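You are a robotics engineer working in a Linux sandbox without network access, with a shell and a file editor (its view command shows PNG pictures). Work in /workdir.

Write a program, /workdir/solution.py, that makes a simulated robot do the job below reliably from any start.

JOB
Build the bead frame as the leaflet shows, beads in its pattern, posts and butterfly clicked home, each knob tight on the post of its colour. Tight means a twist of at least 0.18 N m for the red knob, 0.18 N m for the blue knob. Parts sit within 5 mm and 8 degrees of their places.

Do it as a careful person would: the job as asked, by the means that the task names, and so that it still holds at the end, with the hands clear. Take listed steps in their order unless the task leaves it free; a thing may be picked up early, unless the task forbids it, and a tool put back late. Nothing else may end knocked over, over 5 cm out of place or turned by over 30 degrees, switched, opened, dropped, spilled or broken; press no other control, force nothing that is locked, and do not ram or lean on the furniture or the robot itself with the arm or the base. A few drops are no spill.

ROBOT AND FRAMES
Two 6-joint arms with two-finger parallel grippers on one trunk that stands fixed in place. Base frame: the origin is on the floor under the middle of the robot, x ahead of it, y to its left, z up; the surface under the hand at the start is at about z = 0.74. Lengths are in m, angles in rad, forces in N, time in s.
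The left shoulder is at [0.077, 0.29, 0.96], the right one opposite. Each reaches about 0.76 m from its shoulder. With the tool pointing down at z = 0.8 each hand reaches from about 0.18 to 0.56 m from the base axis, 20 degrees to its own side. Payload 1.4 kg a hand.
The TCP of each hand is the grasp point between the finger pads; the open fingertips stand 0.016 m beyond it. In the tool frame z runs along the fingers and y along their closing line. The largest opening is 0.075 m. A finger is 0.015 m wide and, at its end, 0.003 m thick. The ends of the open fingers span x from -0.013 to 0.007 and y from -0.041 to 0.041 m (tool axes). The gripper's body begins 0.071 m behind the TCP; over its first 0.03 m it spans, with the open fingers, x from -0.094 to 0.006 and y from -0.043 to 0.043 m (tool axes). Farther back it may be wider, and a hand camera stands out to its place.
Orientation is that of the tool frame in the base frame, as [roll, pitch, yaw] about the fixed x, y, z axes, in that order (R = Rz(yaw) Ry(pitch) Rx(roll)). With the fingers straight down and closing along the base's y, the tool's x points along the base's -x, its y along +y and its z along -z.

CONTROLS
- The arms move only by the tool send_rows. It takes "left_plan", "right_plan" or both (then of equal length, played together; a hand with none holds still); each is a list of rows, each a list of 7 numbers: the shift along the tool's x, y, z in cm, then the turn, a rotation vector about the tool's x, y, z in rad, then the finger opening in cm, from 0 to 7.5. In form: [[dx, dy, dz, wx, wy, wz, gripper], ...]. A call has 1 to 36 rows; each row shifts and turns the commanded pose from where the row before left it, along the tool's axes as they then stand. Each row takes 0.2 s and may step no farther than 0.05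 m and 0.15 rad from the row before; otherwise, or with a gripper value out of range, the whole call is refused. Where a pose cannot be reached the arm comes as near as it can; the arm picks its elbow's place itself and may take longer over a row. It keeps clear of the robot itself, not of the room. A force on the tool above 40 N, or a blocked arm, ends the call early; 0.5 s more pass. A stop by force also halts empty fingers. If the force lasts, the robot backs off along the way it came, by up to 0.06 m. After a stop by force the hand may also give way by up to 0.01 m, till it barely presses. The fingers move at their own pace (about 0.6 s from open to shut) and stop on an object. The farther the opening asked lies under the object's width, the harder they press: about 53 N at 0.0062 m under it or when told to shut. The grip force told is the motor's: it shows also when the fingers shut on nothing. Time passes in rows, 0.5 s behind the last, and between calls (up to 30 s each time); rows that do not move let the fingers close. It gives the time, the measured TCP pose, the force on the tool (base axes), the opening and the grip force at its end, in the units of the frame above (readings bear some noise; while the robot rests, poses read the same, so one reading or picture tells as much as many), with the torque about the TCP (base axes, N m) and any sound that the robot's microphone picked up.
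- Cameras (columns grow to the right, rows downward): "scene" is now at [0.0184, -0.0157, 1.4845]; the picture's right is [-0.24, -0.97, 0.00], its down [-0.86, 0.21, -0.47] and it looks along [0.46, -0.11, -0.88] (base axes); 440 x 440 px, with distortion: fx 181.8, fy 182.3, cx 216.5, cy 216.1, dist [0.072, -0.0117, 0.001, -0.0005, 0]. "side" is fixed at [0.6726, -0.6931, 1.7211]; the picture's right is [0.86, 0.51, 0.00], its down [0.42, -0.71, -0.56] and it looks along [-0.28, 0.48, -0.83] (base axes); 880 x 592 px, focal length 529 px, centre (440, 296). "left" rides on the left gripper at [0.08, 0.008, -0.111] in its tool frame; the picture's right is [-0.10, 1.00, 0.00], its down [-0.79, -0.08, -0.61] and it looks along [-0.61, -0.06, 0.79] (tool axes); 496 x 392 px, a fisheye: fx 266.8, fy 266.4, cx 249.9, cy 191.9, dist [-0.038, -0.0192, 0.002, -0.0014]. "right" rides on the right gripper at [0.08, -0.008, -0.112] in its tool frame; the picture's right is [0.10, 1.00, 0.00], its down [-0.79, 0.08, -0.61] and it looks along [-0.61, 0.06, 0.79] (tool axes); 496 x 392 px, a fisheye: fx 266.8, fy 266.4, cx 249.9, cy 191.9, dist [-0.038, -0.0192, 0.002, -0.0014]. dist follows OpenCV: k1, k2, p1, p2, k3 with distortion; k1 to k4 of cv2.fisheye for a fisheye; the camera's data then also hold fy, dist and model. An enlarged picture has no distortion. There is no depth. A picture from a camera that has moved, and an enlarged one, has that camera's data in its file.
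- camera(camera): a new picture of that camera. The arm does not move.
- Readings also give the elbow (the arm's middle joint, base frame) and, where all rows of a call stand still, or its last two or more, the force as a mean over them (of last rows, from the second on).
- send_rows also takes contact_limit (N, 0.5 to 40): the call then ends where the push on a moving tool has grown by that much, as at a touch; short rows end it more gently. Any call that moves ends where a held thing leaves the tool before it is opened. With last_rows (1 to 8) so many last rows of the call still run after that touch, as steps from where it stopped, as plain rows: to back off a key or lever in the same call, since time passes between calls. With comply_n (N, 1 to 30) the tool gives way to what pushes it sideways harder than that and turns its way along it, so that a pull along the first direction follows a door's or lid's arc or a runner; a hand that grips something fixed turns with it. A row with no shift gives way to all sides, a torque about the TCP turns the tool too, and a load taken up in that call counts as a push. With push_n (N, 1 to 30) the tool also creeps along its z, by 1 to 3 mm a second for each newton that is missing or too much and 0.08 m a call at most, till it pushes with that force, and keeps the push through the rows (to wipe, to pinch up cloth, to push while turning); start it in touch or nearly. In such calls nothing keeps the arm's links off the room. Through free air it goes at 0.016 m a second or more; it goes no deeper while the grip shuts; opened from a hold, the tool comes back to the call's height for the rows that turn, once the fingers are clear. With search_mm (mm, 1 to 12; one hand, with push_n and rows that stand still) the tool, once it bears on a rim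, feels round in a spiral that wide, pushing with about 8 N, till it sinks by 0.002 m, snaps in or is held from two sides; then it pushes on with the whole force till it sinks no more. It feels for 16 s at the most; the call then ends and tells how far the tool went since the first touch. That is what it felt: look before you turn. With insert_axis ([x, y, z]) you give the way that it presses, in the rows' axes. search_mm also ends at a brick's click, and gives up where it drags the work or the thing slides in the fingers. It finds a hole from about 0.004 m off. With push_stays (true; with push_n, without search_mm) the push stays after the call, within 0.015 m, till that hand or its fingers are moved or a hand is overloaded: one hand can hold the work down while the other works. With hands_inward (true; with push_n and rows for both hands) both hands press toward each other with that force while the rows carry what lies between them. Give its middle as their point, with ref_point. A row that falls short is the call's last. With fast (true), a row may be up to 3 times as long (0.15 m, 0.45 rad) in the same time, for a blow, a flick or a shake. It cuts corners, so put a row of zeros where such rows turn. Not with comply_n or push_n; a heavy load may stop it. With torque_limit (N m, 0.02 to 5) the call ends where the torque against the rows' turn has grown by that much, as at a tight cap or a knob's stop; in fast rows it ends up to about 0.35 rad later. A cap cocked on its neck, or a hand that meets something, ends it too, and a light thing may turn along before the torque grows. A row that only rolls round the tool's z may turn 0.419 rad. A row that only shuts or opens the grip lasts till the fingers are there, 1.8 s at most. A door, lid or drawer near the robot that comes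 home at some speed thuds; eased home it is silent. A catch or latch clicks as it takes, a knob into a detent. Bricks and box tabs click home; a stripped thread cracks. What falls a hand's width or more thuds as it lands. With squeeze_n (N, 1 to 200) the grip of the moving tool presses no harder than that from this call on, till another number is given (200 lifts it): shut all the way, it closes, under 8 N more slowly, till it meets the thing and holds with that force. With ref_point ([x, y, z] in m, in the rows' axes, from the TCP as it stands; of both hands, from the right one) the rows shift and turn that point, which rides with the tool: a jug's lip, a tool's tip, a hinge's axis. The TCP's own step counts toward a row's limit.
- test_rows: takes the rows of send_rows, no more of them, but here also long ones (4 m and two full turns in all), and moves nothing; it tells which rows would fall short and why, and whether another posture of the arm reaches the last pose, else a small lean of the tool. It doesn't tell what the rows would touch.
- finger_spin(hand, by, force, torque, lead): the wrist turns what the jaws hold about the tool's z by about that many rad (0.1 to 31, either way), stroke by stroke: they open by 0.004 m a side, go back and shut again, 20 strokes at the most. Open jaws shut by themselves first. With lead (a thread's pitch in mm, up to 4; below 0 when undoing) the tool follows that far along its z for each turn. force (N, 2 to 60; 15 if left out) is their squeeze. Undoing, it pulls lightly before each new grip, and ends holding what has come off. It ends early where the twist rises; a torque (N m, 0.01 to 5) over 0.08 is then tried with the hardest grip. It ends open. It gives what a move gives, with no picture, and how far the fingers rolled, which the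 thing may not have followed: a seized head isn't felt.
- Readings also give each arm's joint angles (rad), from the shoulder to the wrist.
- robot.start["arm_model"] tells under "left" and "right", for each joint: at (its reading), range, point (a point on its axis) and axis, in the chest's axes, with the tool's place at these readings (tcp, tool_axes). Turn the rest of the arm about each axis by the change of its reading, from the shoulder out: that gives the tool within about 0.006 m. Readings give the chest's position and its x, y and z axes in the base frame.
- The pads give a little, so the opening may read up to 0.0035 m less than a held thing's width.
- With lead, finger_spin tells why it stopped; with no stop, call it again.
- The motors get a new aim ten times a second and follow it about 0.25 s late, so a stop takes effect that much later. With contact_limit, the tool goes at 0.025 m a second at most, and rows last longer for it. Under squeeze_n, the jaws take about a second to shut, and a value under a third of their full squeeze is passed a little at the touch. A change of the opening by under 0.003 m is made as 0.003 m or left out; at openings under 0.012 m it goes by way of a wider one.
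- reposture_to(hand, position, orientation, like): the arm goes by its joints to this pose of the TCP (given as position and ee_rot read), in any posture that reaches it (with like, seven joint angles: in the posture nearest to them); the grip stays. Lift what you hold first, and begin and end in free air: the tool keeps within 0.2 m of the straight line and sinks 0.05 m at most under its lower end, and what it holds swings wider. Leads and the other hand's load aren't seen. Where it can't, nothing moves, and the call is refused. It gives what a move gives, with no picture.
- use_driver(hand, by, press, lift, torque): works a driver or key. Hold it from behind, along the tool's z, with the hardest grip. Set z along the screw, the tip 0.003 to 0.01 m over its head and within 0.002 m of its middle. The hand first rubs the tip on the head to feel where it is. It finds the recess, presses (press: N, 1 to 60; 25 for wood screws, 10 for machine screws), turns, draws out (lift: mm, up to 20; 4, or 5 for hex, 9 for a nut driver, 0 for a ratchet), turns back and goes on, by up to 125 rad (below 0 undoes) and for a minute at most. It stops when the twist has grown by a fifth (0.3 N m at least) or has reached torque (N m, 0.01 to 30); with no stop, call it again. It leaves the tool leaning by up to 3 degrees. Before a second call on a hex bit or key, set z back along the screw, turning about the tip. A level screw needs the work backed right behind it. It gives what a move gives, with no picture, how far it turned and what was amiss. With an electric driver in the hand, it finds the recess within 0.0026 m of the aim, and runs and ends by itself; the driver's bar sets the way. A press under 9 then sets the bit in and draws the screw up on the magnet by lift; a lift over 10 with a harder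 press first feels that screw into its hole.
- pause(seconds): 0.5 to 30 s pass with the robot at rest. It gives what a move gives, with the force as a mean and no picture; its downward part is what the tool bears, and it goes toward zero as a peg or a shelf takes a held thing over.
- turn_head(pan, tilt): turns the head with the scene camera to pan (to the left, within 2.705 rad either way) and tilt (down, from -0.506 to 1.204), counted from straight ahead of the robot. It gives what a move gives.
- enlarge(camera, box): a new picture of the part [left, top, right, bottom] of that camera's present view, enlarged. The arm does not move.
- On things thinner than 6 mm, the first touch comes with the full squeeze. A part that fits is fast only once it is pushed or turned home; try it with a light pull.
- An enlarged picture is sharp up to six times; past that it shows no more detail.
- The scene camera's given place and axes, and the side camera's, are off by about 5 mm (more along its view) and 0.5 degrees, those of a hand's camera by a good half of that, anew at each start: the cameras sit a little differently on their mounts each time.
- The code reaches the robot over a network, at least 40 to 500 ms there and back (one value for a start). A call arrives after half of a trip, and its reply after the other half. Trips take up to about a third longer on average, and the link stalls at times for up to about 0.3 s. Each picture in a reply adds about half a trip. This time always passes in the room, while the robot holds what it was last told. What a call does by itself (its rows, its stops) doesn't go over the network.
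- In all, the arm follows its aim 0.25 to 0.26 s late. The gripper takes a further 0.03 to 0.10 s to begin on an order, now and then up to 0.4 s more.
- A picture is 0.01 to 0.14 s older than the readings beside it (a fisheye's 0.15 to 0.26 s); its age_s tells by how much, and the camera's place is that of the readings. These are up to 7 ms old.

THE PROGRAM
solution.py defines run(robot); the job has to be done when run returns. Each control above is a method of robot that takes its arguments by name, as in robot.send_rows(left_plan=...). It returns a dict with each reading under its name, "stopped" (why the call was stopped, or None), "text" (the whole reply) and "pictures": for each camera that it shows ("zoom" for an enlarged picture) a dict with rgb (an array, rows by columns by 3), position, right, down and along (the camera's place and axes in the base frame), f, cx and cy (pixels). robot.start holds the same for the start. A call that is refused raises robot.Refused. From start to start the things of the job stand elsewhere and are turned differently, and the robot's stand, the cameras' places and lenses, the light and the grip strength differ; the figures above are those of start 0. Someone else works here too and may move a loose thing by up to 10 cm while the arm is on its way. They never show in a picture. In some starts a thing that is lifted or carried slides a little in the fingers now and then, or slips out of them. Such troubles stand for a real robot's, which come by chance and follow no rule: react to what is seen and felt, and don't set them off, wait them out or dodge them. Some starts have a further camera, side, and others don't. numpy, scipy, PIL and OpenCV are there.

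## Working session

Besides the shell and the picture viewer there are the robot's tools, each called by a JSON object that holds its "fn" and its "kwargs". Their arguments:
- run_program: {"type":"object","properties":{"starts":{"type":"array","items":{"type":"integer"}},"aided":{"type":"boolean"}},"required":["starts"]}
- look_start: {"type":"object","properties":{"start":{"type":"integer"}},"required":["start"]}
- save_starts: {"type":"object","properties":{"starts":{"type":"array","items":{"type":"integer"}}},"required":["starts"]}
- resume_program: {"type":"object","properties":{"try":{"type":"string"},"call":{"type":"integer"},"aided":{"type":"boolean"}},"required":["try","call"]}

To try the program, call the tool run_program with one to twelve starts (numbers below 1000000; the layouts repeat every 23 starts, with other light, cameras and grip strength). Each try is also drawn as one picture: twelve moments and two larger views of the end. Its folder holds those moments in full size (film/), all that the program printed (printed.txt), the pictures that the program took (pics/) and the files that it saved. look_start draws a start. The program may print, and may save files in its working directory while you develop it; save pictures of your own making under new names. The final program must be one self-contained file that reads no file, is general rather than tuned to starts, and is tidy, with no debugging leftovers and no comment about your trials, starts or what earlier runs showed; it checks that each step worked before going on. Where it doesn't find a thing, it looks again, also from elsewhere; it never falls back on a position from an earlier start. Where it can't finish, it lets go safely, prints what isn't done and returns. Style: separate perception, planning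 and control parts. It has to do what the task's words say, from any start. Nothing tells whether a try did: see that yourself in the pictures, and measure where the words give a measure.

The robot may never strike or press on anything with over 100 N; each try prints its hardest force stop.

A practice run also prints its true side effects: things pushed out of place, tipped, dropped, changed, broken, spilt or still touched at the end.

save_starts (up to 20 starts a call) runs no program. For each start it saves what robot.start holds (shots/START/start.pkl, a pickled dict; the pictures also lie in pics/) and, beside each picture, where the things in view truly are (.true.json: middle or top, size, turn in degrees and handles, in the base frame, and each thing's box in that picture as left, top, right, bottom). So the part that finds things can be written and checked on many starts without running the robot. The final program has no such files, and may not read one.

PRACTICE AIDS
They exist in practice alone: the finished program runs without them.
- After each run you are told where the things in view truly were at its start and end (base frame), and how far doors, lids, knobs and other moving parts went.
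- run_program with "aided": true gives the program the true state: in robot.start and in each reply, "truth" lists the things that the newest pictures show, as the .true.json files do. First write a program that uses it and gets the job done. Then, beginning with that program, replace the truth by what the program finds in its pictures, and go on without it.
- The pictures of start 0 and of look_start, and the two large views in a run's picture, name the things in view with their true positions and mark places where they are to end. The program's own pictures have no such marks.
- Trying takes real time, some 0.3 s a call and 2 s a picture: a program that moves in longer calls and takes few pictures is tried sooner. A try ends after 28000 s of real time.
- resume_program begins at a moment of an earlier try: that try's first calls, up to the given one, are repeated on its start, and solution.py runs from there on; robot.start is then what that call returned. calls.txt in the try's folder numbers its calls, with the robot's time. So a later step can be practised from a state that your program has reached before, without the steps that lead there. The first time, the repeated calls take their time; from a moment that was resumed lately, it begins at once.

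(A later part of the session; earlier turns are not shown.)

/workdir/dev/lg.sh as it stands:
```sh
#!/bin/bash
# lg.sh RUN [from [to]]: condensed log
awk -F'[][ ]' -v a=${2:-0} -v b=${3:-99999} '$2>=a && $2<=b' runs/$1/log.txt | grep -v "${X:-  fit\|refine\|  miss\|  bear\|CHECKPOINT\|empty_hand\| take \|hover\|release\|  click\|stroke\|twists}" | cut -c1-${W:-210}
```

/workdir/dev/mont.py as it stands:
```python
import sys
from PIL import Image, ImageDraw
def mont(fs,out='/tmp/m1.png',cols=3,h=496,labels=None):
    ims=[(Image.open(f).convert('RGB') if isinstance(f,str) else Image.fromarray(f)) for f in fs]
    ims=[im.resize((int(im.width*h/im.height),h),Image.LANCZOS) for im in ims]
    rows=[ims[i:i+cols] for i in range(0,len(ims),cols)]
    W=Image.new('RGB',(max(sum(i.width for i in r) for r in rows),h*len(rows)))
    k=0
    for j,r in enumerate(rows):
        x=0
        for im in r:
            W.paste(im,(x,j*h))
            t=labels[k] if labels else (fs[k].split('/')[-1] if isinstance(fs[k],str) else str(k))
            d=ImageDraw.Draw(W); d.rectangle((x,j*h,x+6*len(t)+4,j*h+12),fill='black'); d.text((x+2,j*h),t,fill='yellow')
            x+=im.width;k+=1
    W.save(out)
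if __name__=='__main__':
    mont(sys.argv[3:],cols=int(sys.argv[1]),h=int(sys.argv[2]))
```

```bash
cd /workdir && X=CHECKP W=190 dev/lg.sh 041_start153 785 905 | grep -v "fit base\|refine base\|  miss"; X=CHECKP W=190 dev/lg.sh 041_start147 552 596 | grep -v "fit base\|refine base\|  miss"; cd dev; R=../runs/041_start; PYTHONPATH=.:$PYTHONPATH python3 mont.py 3 400 ${R}153/f0884_blueknob.jpg ${R}153/f0901_blueknob.jpg ${R}153/f0969_blueknob.jpg ${R}147/f0562_cube.jpg $(ls ${R}147/f057*_cube.jpg | head -2)
```

```text
[785 1025s]   refine red post 1 (-0.8 0.1 1.0 | 0.0 -0.2 1.1) sup 0.83 mer 0.85 n 86 z 0.7469
[788 1027s]   fit red post 1 (3.6 0.1 -0.0 | -0.1 0.3 -1.0) sup 1.00 mer 1.00 n 76
[789 1027s]   refine red post 1 (-0.9 -0.2 -0.5 | -0.1 -0.2 -0.2) sup 1.00 mer 1.00 n 87 z 0.7464
[798 1037s]   fit stand 1 (-1.7 -0.1 7.2 | -0.3 -0.1 -0.7) sup 0.16 mer 0.17 n 140
[798 1037s]   fit stand 1 (-8.8 9.2 -11.3 | 5.8 -1.5 -4.0) sup 0.81 mer 0.83 n 153
[801 1043s] PRINT Trouble: the red post sticks in its stand.
[801 1043s] recover
[802 1044s] look_again
[811 1050s]   gone [('butterfly', [0.569, -0.475, 0.788])] new [('butterfly', [0.555, -0.47, 0.788], 0, np.float64(0.92))] missing [] base [0.3371 0.0043] 89.8
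[811 1050s] BUILD 12 red post
[811 1050s] empty_hand
[811 1050s] make_sure butterfly
[813 1070s]   made sure butterfly 0 0 1.11 (1.7 -2.9 0.0 | 0.0 0.0 0.0)
[813 1070s]   plan right red post [ 0.57  -0.325  0.85 ] slant 26 cost 2.5 to [ 0.337 -0.131  0.762]
[813 1070s] take right
[816 1078s]   fit red post 1 (3.1 -2.4 -3.8 | 0.4 0.3 0.5) sup 1.00 mer 1.00 n 82
[818 1080s]   fit red post 1 (2.2 -1.7 -2.9 | 0.0 0.3 0.3) sup 1.00 mer 1.00 n 80
[819 1080s]   refine red post 1 (-0.2 0.1 0.3 | 0.0 -0.0 -1.6) sup 1.00 mer 1.00 n 194 z 0.7492
[826 1088s]   fit stand 1 (0.6 -1.1 0.5 | -0.1 -0.3 -0.6) sup 0.76 mer 0.77 n 163
[826 1088s]   fit stand 1 (-12.8 -4.0 -2.0 | 0.3 3.5 -0.6) sup 0.45 mer 0.40 n 96
[827 1088s]   fit red post 1 (-1.6 -0.2 -0.0 | -0.0 1.8 0.0) sup 1.00 mer 1.00 n 70
[828 1088s]   refine red post 1 (0.5 -0.0 -0.0 | 0.0 -0.6 0.0) sup 1.00 mer 1.00 n 178 z 0.7854
[828 1088s] draw_nearer blue knob
[828 1088s] hover right red post
[830 1093s]   fit red post 1 (0.2 0.1 -0.6 | -0.2 0.1 0.0) sup 0.99 mer 0.98 n 70
[831 1093s]   refine red post 1 (-0.2 -0.1 0.2 | -0.0 -0.0 0.0) sup 1.00 mer 1.00 n 178 z 0.8074
[834 1093s]   head view (-1.4 0.5 0.4 | -0.0 0.0 0.1) 0.98 276.0
[835 1093s]   fit red post 2 (0.8 0.1 -1.0 | 0.1 -0.5 0.1) sup 0.99 mer 0.99 n 107
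[836 1093s]   refine red post 2 (-0.2 -0.1 0.2 | -0.0 0.1 0.0) sup 1.00 mer 1.00 n 219 z 0.8066
[851 1110s]   bear (0.5 -1.1 0.5 | 0.0 0.0 0.0)
[852 1112s]   bear (0.7 -1.2 -0.5 | 0.0 0.0 0.0)
[854 1115s]   click 9 (0.1 -0.1 -0.6 | -0.2 0.2 0.0)
[856 1118s]   call send_rows right {'push_n': 13} F [-0.3, -0.6, 16.3] w 0.0254 heard: snap
[856 1118s]   click 13 (1.6 -0.9 -2.3 | -0.3 -0.0 0.0)
[865 1124s]   fit red post 1 (1.8 0.0 -0.0 | -0.1 0.0 -0.4) sup 1.00 mer 1.00 n 34
[866 1124s]   refine red post 1 (-1.1 -0.1 -0.0 | -0.0 0.0 0.3) sup 1.00 mer 1.00 n 93 z 0.7611
[866 1124s] RESULT red post (0.8 0.2 -0.0 | 0.0 0.0 0.0)
[866 1124s] BUILD 13 blue post
[866 1124s] empty_hand
[866 1124s]   plan right blue post [ 0.576 -0.398  0.843] slant 30 cost 0.6 to [0.337 0.14  0.762]
[866 1124s] take right
[869 1132s]   fit blue post 1 (-5.1 7.3 -1.5 | 0.0 0.2 -0.5) sup 1.00 mer 1.00 n 77
[871 1134s]   fit blue post 1 (0.3 0.0 -0.0 | -0.1 0.2 -0.1) sup 1.00 mer 1.00 n 70
[872 1134s]   refine blue post 1 (-1.2 0.2 0.0 | 0.1 -0.0 0.2) sup 1.00 mer 1.00 n 83 z 0.7465
[879 1142s]   fit stand 1 (1.3 0.1 1.1 | -0.0 -0.2 -0.3) sup 0.84 mer 0.84 n 181
[879 1142s]   fit stand 1 (-21.1 7.4 -2.6 | 2.6 7.2 0.0) sup 0.15 mer 0.14 n 171
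[880 1142s]   fit blue post 1 (-1.1 -0.4 0.2 | -0.5 1.0 -0.1) sup 1.00 mer 1.00 n 71
[881 1142s]   refine blue post 1 (-0.2 -0.1 0.5 | -0.1 0.1 0.0) sup 1.00 mer 1.00 n 178 z 0.7800
[881 1142s] draw_nearer blue knob
[884 1146s]   fit blue knob 1 (0.0 0.0 0.0 | 0.0 0.0 0.0) sup 0.00 mer 0.00 n 0
[884 1146s]   fit blue knob 1 (0.0 0.0 0.0 | 0.0 0.0 0.0) sup 0.00 mer 0.00 n 0
[884 1146s] PRINT Trouble: the blue knob is not where it was seen.
[884 1146s] recover
[885 1148s] look_again
[894 1151s]   gone [] new [] missing [] base [0.3372 0.0043] 89.8
[894 1151s] BUILD 13 blue post
[896 1151s]   fit blue post 1 (-0.0 0.2 -0.9 | -0.2 -0.7 -0.1) sup 1.00 mer 1.00 n 70
[897 1151s]   refine blue post 1 (0.3 -0.1 -0.2 | -0.2 -0.6 -0.0) sup 1.00 mer 1.00 n 176 z 0.8887
[898 1151s]   fit blue post 1 (0.3 0.0 -0.5 | -0.0 -0.3 -0.1) sup 1.00 mer 1.00 n 69
[899 1151s]   refine blue post 1 (0.0 -0.1 0.1 | -0.1 -0.3 -0.0) sup 1.00 mer 1.00 n 177 z 0.8883
[899 1151s] draw_nearer blue knob
[901 1175s]   fit blue knob 1 (0.0 0.0 0.0 | 0.0 0.0 0.0) sup 0.00 mer 0.00 n 0
[901 1175s]   fit blue knob 1 (0.0 0.0 0.0 | 0.0 0.0 0.0) sup 0.00 mer 0.00 n 0
[901 1175s] PRINT Trouble: the blue knob is not where it was seen.
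[901 1175s] recover
[902 1176s] look_again
[557 744s]   fit cube 1 (0.1 -1.7 0.3 | -0.2 0.0 -0.1) sup 0.99 mer 0.99 n 171
[557 744s] RESULT cube (0.1 -1.7 0.3 | 0.0 0.0 0.0)
[557 744s] BUILD 9 cube
[557 744s] empty_hand
[557 744s] draw_nearer cube
[562 758s]   fit cube 1 (0.2 -1.7 1.7 | 0.0 -0.2 -0.0) sup 1.00 mer 1.00 n 160
[562 758s]   rake cube [0.754 0.15  0.759] 62 [ 0.0283 -0.      0.0455] [-0.08    0.0001 -0.    ]
[575 771s]   fit cube 1 (12.9 -11.2 2.0 | -0.1 0.1 7.2) sup 0.11 mer 0.12 n 150
[575 771s]   fit cube 1 (41.8 0.7 2.6 | -0.0 -0.1 0.6) sup 0.99 mer 0.99 n 87
[575 771s] draw_nearer cube
[579 780s]   fit cube 1 (-0.4 0.4 1.5 | 0.1 0.1 -0.3) sup 1.00 mer 1.00 n 173
[579 780s]   rake cube [0.716 0.151 0.759] 53 [ 0.0372 -0.0085  0.0403] [-0.078   0.0178 -0.    ]
[592 792s]   fit cube 1 (-4.0 1.0 2.1 | 0.1 0.0 1.7) sup 0.84 mer 0.84 n 163
[592 792s]   fit cube 1 (-4.0 1.2 2.3 | 0.2 0.1 1.7) sup 0.85 mer 0.85 n 163
[592 792s]   plan left cube [0.634 0.17  0.76 ] slant 35 cost 1.8 to [0.331 0.068 0.854]
[592 792s] take left
```

View /tmp/m1.png

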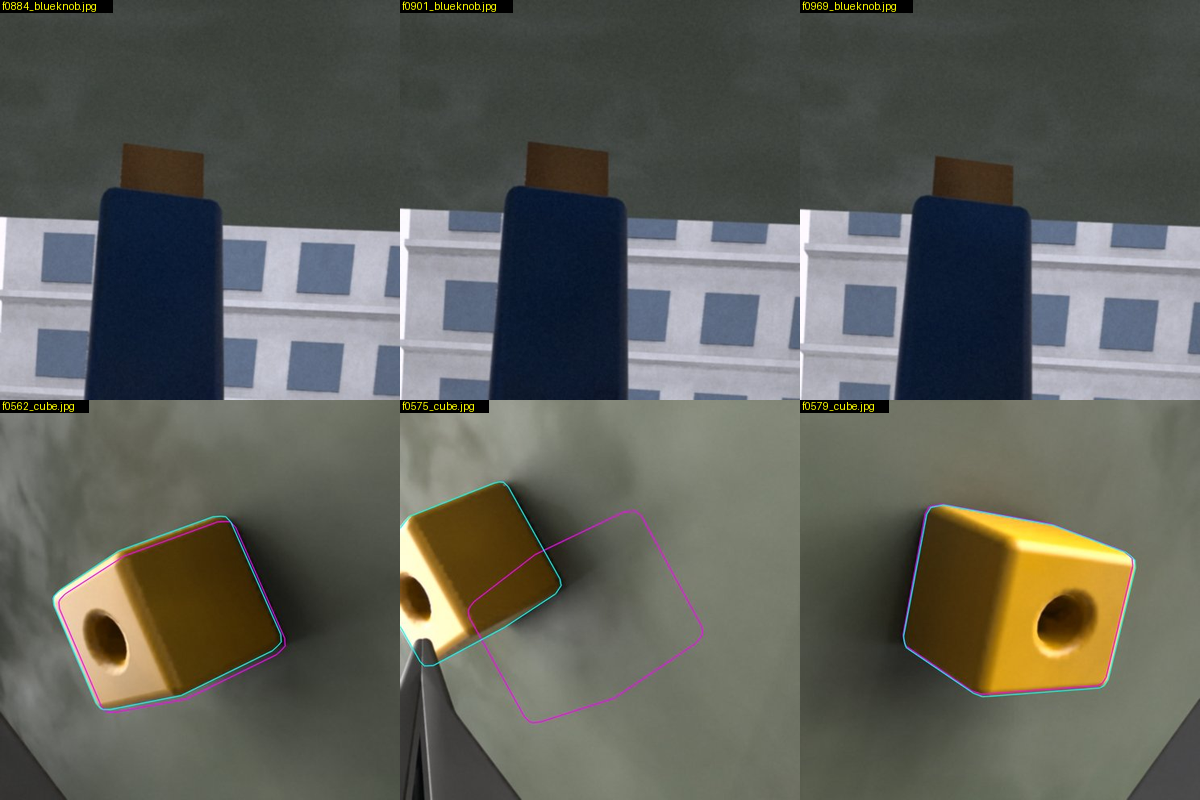

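```bash
cd /workdir && wc -l src/*.py && ls runs | tail -30
```

```text
   144 src/a_geometry.py
   148 src/b_parts.py
   194 src/c_robot.py
   428 src/d_vision.py
   274 src/e_survey.py
   566 src/f_planning.py
   204 src/g_control.py
   429 src/h_workshop.py
   449 src/i_job.py
  2836 total
035_start66
036_start24
036_start32
036_start34
036_start61
037_start32
038_start71
038_start74
038_start76
038_start77
038_start79
038_start80
038_start83
038_start84
039_start101
039_start103
039_start104
039_start107
040_start116
040_start119
040_start120
040_start124
040_start126
040_start127
040_start130
040_start132
041_start139
041_start147
041_start150
041_start153
```

```bash
cd /workdir && cat src/h_workshop.py
```

```text
# ======================================================================================
# The workshop: the looks and moves that every step is made of.
# ======================================================================================

ASTRAY = 0.025                           # a thing found farther than this from where it was seen needs a new plan


def box_corners(low, high):
    return np.array(list(itertools.product(*zip(low, high))), float)


def corners_of(thing):
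    return apply(thing.pose, np.vstack([solid.bounds for solid in thing.shape.solids]))


def stray(shape, a, b):
    """How far the shape's farthest point moves from one pose to the other."""
    return np.linalg.norm(apply(a, shape.corners) - apply(b, shape.corners), axis=1).max()


def nearest_twin(thing, pose):
    """The turn that leaves the thing looking the same and brings it nearest to the pose."""
    twins = thing.shape.twins
    if thing.shape.order > 4:
        twins = twins[::thing.shape.order]
        rest = inverse(thing.pose)[None] @ pose
        twins = np.array([twin @ turn(Z * heading(inverse(twin) @ rest[0])) for twin in twins])
    return min(twins, key=lambda twin: gap(thing.pose @ twin, pose)[1])


class Workshop:
    """Knows what is where on the table, and handles single things."""

    def __init__(self, robot):
        self.robot = robot
        self.arms = {hand: Arm(robot, hand) for hand in SIDES}
        self.models = {hand: arm.model for hand, arm in self.arms.items()}
        self.cameras = Cameras(robot, self.arms)
        self.things, self.table, self.base, self.pattern, self.leaflet_seen = [], None, None, None, None
        self.margin = 0.035

    def others(self, *things):
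        return [thing for thing in self.things if thing not in things]

    def loose(self, kind):
        return [thing for thing in self.things if thing.kind == kind and thing.seat is None]

    def nearest_arm(self, point):
        return min(self.arms.values(), key=lambda arm: arm.model.reach(point))

    def room(self, arm, margin=None):
        things = self.others(arm.load.thing) if arm.load else self.things
        load = arm.load and (arm.load.thing, arm.load.pose)
        return Room(arm.model, things, max(arm.width, arm.opening), load, margin or self.margin)

    # ---- moving ----

    def go(self, arm, joints):
        """Moves to a posture by a roomy way; failing that, it first edges out of where it is, then takes a narrow way."""
        route = self.room(arm).path(arm.joints, joints)
        if route is None and self.back_away(arm, 0.0, self.margin):
            route = self.room(arm).path(arm.joints, joints)
        for margin in (0.012, 0.005):
            route = self.room(arm, margin).path(arm.joints, joints) if route is None else route
        if route is None:
            raise Trouble(f"there is no clear way for the {arm.hand} arm")
        arm.follow(route)

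    def travel(self, arm, joints):
        """Moves one arm through the open, with the other out of its way."""
        for other in self.arms.values():
            if other is not arm:
                self.park(other)
        self.go(arm, joints)

    def park(self, arm):
        """Takes the arm out of the head's view; a load stays over the table."""
        if arm.load:
            self.go(arm, WAITING)
        elif not arm.parked:
            self.go(arm, PARKED)

    def set_fingers(self, arm, opening):
        """Opens or shuts empty fingers, at a place where nothing is in their way."""
        rooms = [Room(arm.model, self.things, width) for width in np.linspace(arm.width, opening, 5)]
        if min(room.clearance(arm.joints[None])[0] for room in rooms) < 0.007:
            self.travel(arm, WAITING)
        arm.fingers(opening)

    def back_away(self, arm, least=0.01, roomy=ROOMY):
        way = self.room(arm).way_out(arm.pose, least, roomy)
        if way is not None:
            arm.glide(way)
        return way is not None

    # ---- looking ----

    def view_from_above(self):
        for arm in self.arms.values():
            self.park(arm)
        tiles = [box_corners((x, y, TABLE), (x + 0.42, y + 0.42, TABLE)) for x in (0.1, 0.5) for y in (-1.0, -0.6, -0.2, 0.2)]
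        return top_view([self.cameras.look("scene", tile, 0.01) for tile in tiles])

    def read_leaflet(self):
        tiles = [box_corners((0.6, y, TABLE), (0.8, y + 0.6, TABLE + 0.3)) for y in (-0.75, -0.2)]
        axes = LOOKING_DOWN @ turn(X * 50 * DEG)[:3, :3]
        pose, _ = find_leaflet(stitch([self.cameras.look("scene", tile) for tile in tiles], axes, 600, (450, 220), (850, 420)))
        halves = [apply(pose @ SHEET_POSE, box_corners((0, y, 0), (0, y + SHEET[0] / 2, SHEET[1]))) for y in (-SHEET[0] / 2, 0)]
        views = [self.cameras.look("scene", half, 0.02) for half in halves]
        return read_pattern(stitch(views, axes, 1000, (750, 350), (1400, 700)), pose)

    def survey(self):
        """Reads the leaflet, and finds the table and what lies on it."""
        for arm in self.arms.values():
            if not arm.parked:
                arm.follow(np.array([arm.joints, np.r_[arm.joints[0], PARKED[1:]], PARKED]))
        for pan, tilt in ((0.0, 0.85), (0.25, 0.7), (-0.3, 0.7), HEAD):
            self.cameras.turn_head(pan, tilt)
            self.pattern, pose = self.read_leaflet()
            if self.pattern:
                break
        self.cameras.turn_head(*HEAD)
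        top = self.view_from_above()
        self.table = find_table(top)
        self.leaflet_seen = level(pose)
        self.things = find_kit(top, [Thing("leaflet", self.leaflet_seen)], self.table)
        if not self.pattern or not self.loose("base"):
            raise Trouble("the leaflet's pattern or the base is not to be made out")
        self.base = self.loose("base")[0]

    def look_again(self):
        """Finds the frame anew, and the loose things that have left their places."""
        top, leaflet = self.view_from_above(), self.loose("leaflet")[0]
        correction = self.cameras.pose("scene") @ inverse(self.cameras.head)
        leaflet.pose = grounded(correction @ self.leaflet_seen, self.leaflet_seen, leaflet.shape, top.eye)
        held = [arm.load.thing for arm in self.arms.values() if arm.load]
        built = [thing for thing in self.things if thing.seat is not None]
        kept = [thing for thing in self.others(self.base, *built)
                if thing is leaflet or thing in held or still_there(top, thing, self.others(thing))]
        if self.base not in held:
            pose = find_frame(top, self.frame_solids(built), self.base.pose, kept, self.table)
            if pose is None:
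                raise Trouble("the frame is not to be found")
            self.set_base(pose)
        self.things = find_kit(top, kept + [self.base] + built, self.table, fallen=True)

    def search(self, kind):
        """A further part of this kind, or None. The hands' cameras look for it, first where the head sees least."""
        points, bodies = map_points(TABLE + 0.015)[::10, ::10].reshape(-1, 3), bodies_of(self.things)
        free = np.min([solid.distance(apply(inverse(pose), points)) for pose, solid in bodies], axis=0) > 0.01
        points = points[free & on_table(points, self.table) & (reaches(self.models, points).min(1) < 0.75)]
        unseen = np.where(hidden(self.cameras.pose("scene")[:3, 3], points, bodies), 1, 0.05)
        near = np.linalg.norm(points[:, None] - points, axis=2) < 0.12
        for _ in range(14):
            middle = np.argmax(near @ unseen)
            arm = self.nearest_arm(points[middle])
            sought = points[near[middle] & (unseen > 0.3 * unseen[near[middle]].max())]
            for joints in lookouts(self.room(arm), sought, self.things, 1, 0.35):
                if self.room(arm).path(arm.joints, joints) is not None:
                    self.travel(arm, joints)
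                    view = self.cameras.look(arm.hand, sought, 0.1)
                    if found := find_kind(view, kind, 1, self.things, self.table, fallen=True):
                        return found[0]
                    unseen[(sample(view.valid, view.pixels(points)) > 0.99) & ~hidden(view.eye, points, bodies + view.blinds)] *= 0.02
            unseen[near[middle]] *= 0.4
        return None

    def make_sure(self, thing):
        """Looks from near by how a thing lies; false if it is not to be seen there."""
        arm = self.nearest_arm(thing.centre)
        for _ in self.viewpoints(arm, thing, 2, here=False):
            view = self.cameras.look(arm.hand, corners_of(thing), 0.03)
            for found in find_kind(view, thing.kind, 1, self.others(thing), self.table, fallen=True):
                log('  made sure', thing.kind, round(lean(thing.pose) / DEG), round(lean(found.pose) / DEG), round(found.merit, 2), mm(np.r_[found.centre - thing.centre, 0, 0, 0]))
                thing.pose, thing.sure = found.pose, True
                return True
        return False

    def calibrate(self, count):
        """Shows the base to all cameras, to learn how the arms and the cameras truly stand."""
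        base, calibration = self.base, self.cameras.calibration
        others = bodies_of(self.others(base))
        for arm in self.arms.values():
            self.park(arm)
        overview = self.cameras.look("scene", corners_of(base), 0.02)
        first = fit_outline([overview], base.shape.solids, base.pose, spread(base.pose, [0.01] * 3, [0.03] * 3), others)
        if first.support < 0.5:
            raise Trouble("the base is not where it was seen")
        calibration.new_place(base.pose)
        calibration.add("scene", overview, first)

        def unmoved():
            again = self.cameras.look("scene", corners_of(base), 0.02)
            pose = again.pose @ inverse(overview.pose) @ first.pose
            fit = fit_outline([again], base.shape.solids, pose, spread(pose, [0.0003] * 3, [0.001] * 3), others, 2.0)
            log('  unmoved', round(fit.merit, 2), round(first.merit, 2), fit.seen)
            return fit.seen > 60 and fit.merit > 0.8 * first.merit

        for arm in self.arms.values():
            todo = lookouts(self.room(arm), apply(base.pose, base.shape.skin[::25]), self.others(base), count)
            while todo:
                joints = todo.pop(int(np.argmin([np.abs(joints - arm.joints).max() for joints in todo])))
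                if self.room(arm).path(arm.joints, joints) is None:
                    continue
                self.travel(arm, joints)
                view = self.cameras.look(arm.hand, corners_of(base), 0.04)
                if not unmoved():
                    self.park(arm)
                    if not unmoved():
                        raise Trouble("the base has been moved")
                doubt = spread(base.pose, [0.012] * 3, [0.05] * 3, pivot=view.eye)
                start = rough_match(view, base.shape.solids, base.pose, doubt, others)
                fit = fit_outline([view], base.shape.solids, base.pose, doubt, others, 16.0, start)
                if fit.support > 0.5:
                    calibration.add(arm.hand, view, fit)
                    base.pose = calibration.solve()

    def measure(self, name, solids, pose, others, doubts, turns=(0,), also=()):
        """Fits solids to a new view, within the first of the doubts that will do, and then to close-ups if it is coarse.

        also holds views from other cameras that count as well.
        """
        corners = apply(pose, np.vstack([solid.bounds for solid in solids]))
        view, best = self.cameras.look(name, corners, 0.014), None
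        for doubt in doubts:
            fit = locate([view, *also], solids, pose, doubt, others, turns)
            if best is None or fit.merit > (best[0].merit + 1) / 2 or fit.support > 0.5 > best[0].support:
                best = fit, doubt
            if best[0].merit > 0.85:
                break
        fit, doubt = best
        if fit.support < 0.5 or fit.seen < 15:
            return None
        if view.focal < 1.8 * self.cameras.lenses[name]["f"]:
            return self.refine(name, solids, pose, others, doubt, fit.pose, fit.pose, also)
        return fit.pose

    def refine(self, name, solids, pose, others, doubt, start, otherwise=None, also=()):
        views = self.cameras.close_ups(name, [(start, solid) for solid in solids], others)
        fit = views and fit_outline([*views, *also], solids, pose, doubt, others, 8.0, start)
        return fit.pose if fit and fit.support > 0.55 else otherwise

    def examine(self, name, thing, *doubts, also=()):
        """The thing's pose in a new view of the place where it should be, or None."""
        turns = np.array([0, 1, -1]) * 15 * DEG if "knob" in thing.kind else (0,)
        pose = self.measure(name, thing.shape.details, thing.pose, bodies_of(self.others(thing)), doubts, turns, also)
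        return None if pose is None else pose @ nearest_twin(Thing(thing.kind, pose), thing.pose)

    def find_again(self, arm, thing):
        """Measures a resting thing with the hand's camera; false if it is not seen about where it was."""
        tilt = 0.05 if thing.kind in STAND_DEPTH else 0.01
        if thing.seat is None and not in_stand(thing):
            thing.pose = raised(thing.pose, TABLE - apply(thing.pose, thing.shape.corners)[:, 2].min())
        pose = self.examine(arm.hand, thing, spread(thing.pose, (0.003, 0.003, 0.002), (0.006, 0.006, 0.06), pivot=thing.centre),
                            spread(thing.pose, (0.007, 0.007, 0.003), (tilt, tilt, 0.2), pivot=thing.centre))
        if pose is not None:
            thing.pose = pose
        return pose is not None

    def viewpoints(self, arm, thing, count, here=True):
        """Pauses here where the arm is, and then at further places from which its camera sees the thing."""
        if here and not arm.parked:
            yield
        points = apply(thing.pose, thing.shape.skin[::len(thing.shape.skin) // 40 + 1])
        for joints in lookouts(self.room(arm), points, self.others(thing), count, 0.3):
            if self.room(arm).path(arm.joints, joints) is not None:
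                self.travel(arm, joints)
                yield

    def check_load(self, arm, also=()):
        """Measures how the load sits between the fingers."""
        load, tool = arm.load, arm.pose
        pose = self.examine(arm.hand, load.thing, *(
            spread(load.thing.pose, (slide, 0.001, 0.7 * slide), (0.008, 10 * slide, 0.008), tool[:3, :3], tool[:3, 3])
            for slide in (0.002, 0.006, 0.015)), also=also)
        if pose is not None:
            load.thing.pose, load.pose = pose, inverse(arm.pose) @ pose
        return pose is not None

    def hangs(self, arm, stand, height):
        """Whether the stand is seen so far above the table rather than on it."""
        view = self.cameras.look(arm.hand, corners_of(stand), 0.02)
        others = [(arm.load.thing.pose, solid) for solid in arm.load.thing.shape.solids]
        resting, hanging = (locate([view], stand.shape.solids, pose, spread(pose, [0.003] * 3, [tilt] * 3, pivot=arm.pose[:3, 3]), others)
                            for pose, tilt in ((stand.pose, 0.01), (raised(stand.pose, height), 0.05)))
        return hanging.pose[2, 3] > TABLE + 0.012 and hanging.merit > max(0.55, resting.merit + 0.15)

    def head_views(self, thing):
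        """A view of the thing from the head, set right by the frame that it also shows; none if that is hidden."""
        view = self.cameras.look("scene", np.vstack([corners_of(thing), corners_of(self.base)]), 0.01)
        doubt = spread(self.base.pose, [0.003] * 3, [0.003] * 3)
        fit = fit_outline([view], self.base.shape.solids, self.base.pose, doubt, bodies_of(self.others(self.base)))
        log('  head view', mm(difference(fit.pose, self.base.pose)), round(fit.support, 2), fit.seen)
        view.pose, view.play = self.base.pose @ inverse(fit.pose) @ view.pose, 0.001
        return [view] if fit.support > 0.6 and fit.seen > 60 else []

    def watch_load(self, arm):
        """Measures with the head's camera where a long load is, at the height that the arm gives it."""
        load = arm.load
        pose = self.examine("scene", load.thing, spread(load.thing.pose, (0.003, 0.003, 0.0005), (0.003, 0.003, 0.02)))
        if pose is not None:
            load.thing.pose, load.pose = pose, inverse(arm.pose) @ pose
        return pose is not None

    def set_base(self, pose):
        self.base.pose = pose
        for thing in self.things:
            if thing.seat is not None:
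                thing.pose = pose @ thing.seat

    def frame_solids(self, parts):
        return self.base.shape.solids + [Solid(apply(thing.seat, solid.corners), solid.colour)
                                         for thing in parts for solid in thing.shape.details]

    def check_frame(self, name, just_seen=False):
        """Measures the base, with the posts and the rail if they are on it."""
        firm = [thing for thing in self.things if thing.seat is not None and thing.kind.endswith(("post", "rail"))]
        solids = self.frame_solids(firm)
        others, guess = bodies_of(self.others(self.base, *firm)), level(self.base.pose)
        doubt = spread(guess, (0.004, 0.004, 0.002), (0.006, 0.006, 0.015))
        pose = self.refine(name, solids, guess, others, doubt, self.base.pose) if just_seen else None
        if pose is None:
            pose = self.measure(name, solids, guess, others, [doubt])
        if pose is not None:
            self.set_base(pose)
        return pose is not None

    # ---- handling ----

    def grip(self, plan):
        """Comes up to the thing, looking twice whether it is still there, and shuts the fingers on it."""
        arm, thing, seen = self.arms[plan.hand], plan.thing, plan.thing.centre
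        self.set_fingers(arm, opening_for(plan.width))
        room, tool = self.room(arm), thing.pose @ plan.grasp
        stops = [inverse(tool) @ stop for least in (0.065, 0.03) if (stop := room.way_out(tool, least)) is not None]
        if not stops:
            raise Trouble(f"there is no way in to the {thing.kind}")
        self.travel(arm, arm.model.solve(tool @ stops[0]))
        found = self.find_again(arm, thing)
        if found and len(stops) > 1 and np.linalg.norm(thing.centre - seen) < ASTRAY:
            arm.creep(thing.pose @ plan.grasp @ stops[1])
            found = self.find_again(arm, thing)
        if not found or np.linalg.norm(thing.centre - seen) > ASTRAY:
            thing.failed_grasps.append(plan.grasp)
            thing.sure = found
            raise Trouble(f"the {thing.kind} is not where it was seen")
        tool = thing.pose @ plan.grasp
        arm.creep(*between(tool @ stops[-1], tool, 4))
        arm.fingers(0)
        if abs(arm.width + 0.0015 - plan.width) > 0.005:
            thing.failed_grasps.append(plan.grasp)
            raise Trouble(f"the {arm.hand} hand has missed the {thing.kind}")
        return arm

    def take(self, plan):
        """Grips the thing and lifts it; if it sticks in its stand, both are set down again."""
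        arm, thing = self.grip(plan), plan.thing
        tool = thing.pose @ plan.grasp
        arm.load = Load(thing, inverse(plan.grasp), plan.width)
        stands = [stand for stand in self.loose("stand") if overlaps(thing, [stand], 0.002)]
        lifted = raised(tool, lift_height(thing))
        arm.glide(*between(tool, lifted, 4))
        if gap(arm.pose, lifted)[0] > 0.008:
            arm.creep(lifted, lifted)
        if stands and self.hangs(arm, stands[0], (arm.pose - tool)[2, 3]):
            arm.glide(tool, step=0.006)
            thing.failed_grasps.append(plan.grasp)
            self.let_go(arm)
            raise Trouble(f"the {thing.kind} sticks in its stand")
        return arm

    def let_go(self, arm):
        """Opens the fingers a little and backs away."""
        arm.load = None
        arm.fingers(opening_for(arm.width, 0.0055))
        self.back_away(arm, 0.03)

    def put_down(self, arm, pose):
        self.travel(arm, arm.model.solve(raised(pose, 0.028) @ inverse(arm.load.pose)))
        self.check_load(arm)
        tool = pose @ inverse(arm.load.pose)
        lowest = min(apply(tool, solid.corners)[:, 2].min() for solid in gripper_solids(arm.width) + camera_solids(arm.hand))
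        tool = raised(tool, max(-0.002, TABLE + 0.001 - lowest))
        arm.creep(raised(tool, 0.018), raised(tool, 0.010))
        arm.glide(tool, step=0.005)
        thing = arm.load.thing
        arm.fingers(opening_for(arm.load.width, 0.0015))
        self.robot.pause(seconds=1)
        self.let_go(arm)
        thing.pose = pose
        if not any(self.find_again(arm, thing) for _ in self.viewpoints(arm, thing, 1)):
            thing.sure = False
            raise Trouble(f"the {thing.kind} has not stayed where it was put")

    def draw_nearer(self, thing):
        """Rakes a far thing over the table with the fingertips or a tall load; false if they cannot get there."""
        arm = self.nearest_arm(thing.centre)
        for _ in range(3):
            plan, seen = rake(arm.model, thing, self.others(thing, arm.load and arm.load.thing), arm.load), thing.centre
            if plan is None:
                return False
            tools, way = plan
            if not arm.load:
                self.set_fingers(arm, 0)
            self.travel(arm, arm.model.solve(tools[0]))
            if not self.find_again(arm, thing):
                thing.sure = False
                raise Trouble(f"the {thing.kind} is not where it was seen")
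            if np.linalg.norm(thing.centre - seen) < 0.004:
                break
        tools = frame(thing.centre - seen) @ tools
        log('  rake', thing.kind, thing.centre.round(3), round(np.arccos(-tools[0, 2, 2]) / DEG), apply(tools[0], Z * FINGERTIP) - thing.centre, way)
        arm.creep(*tools[1:])
        thing.pose = frame(way) @ thing.pose
        if not self.find_again(arm, thing):
            raise Trouble(f"the {thing.kind} has not come along")
        return True

    def recover(self):
        """Gets the hands clear after a mishap, and looks at the table anew."""
        for arm in self.arms.values():
            if arm.load and arm.width < arm.load.width - 0.008:
                self.things.remove(arm.load.thing)
                arm.load = None
            if not arm.parked:
                if not arm.load and arm.opening == 0:
                    arm.fingers(opening_for(arm.width, 0.006))
                self.back_away(arm, 0.0)
        self.look_again()
```

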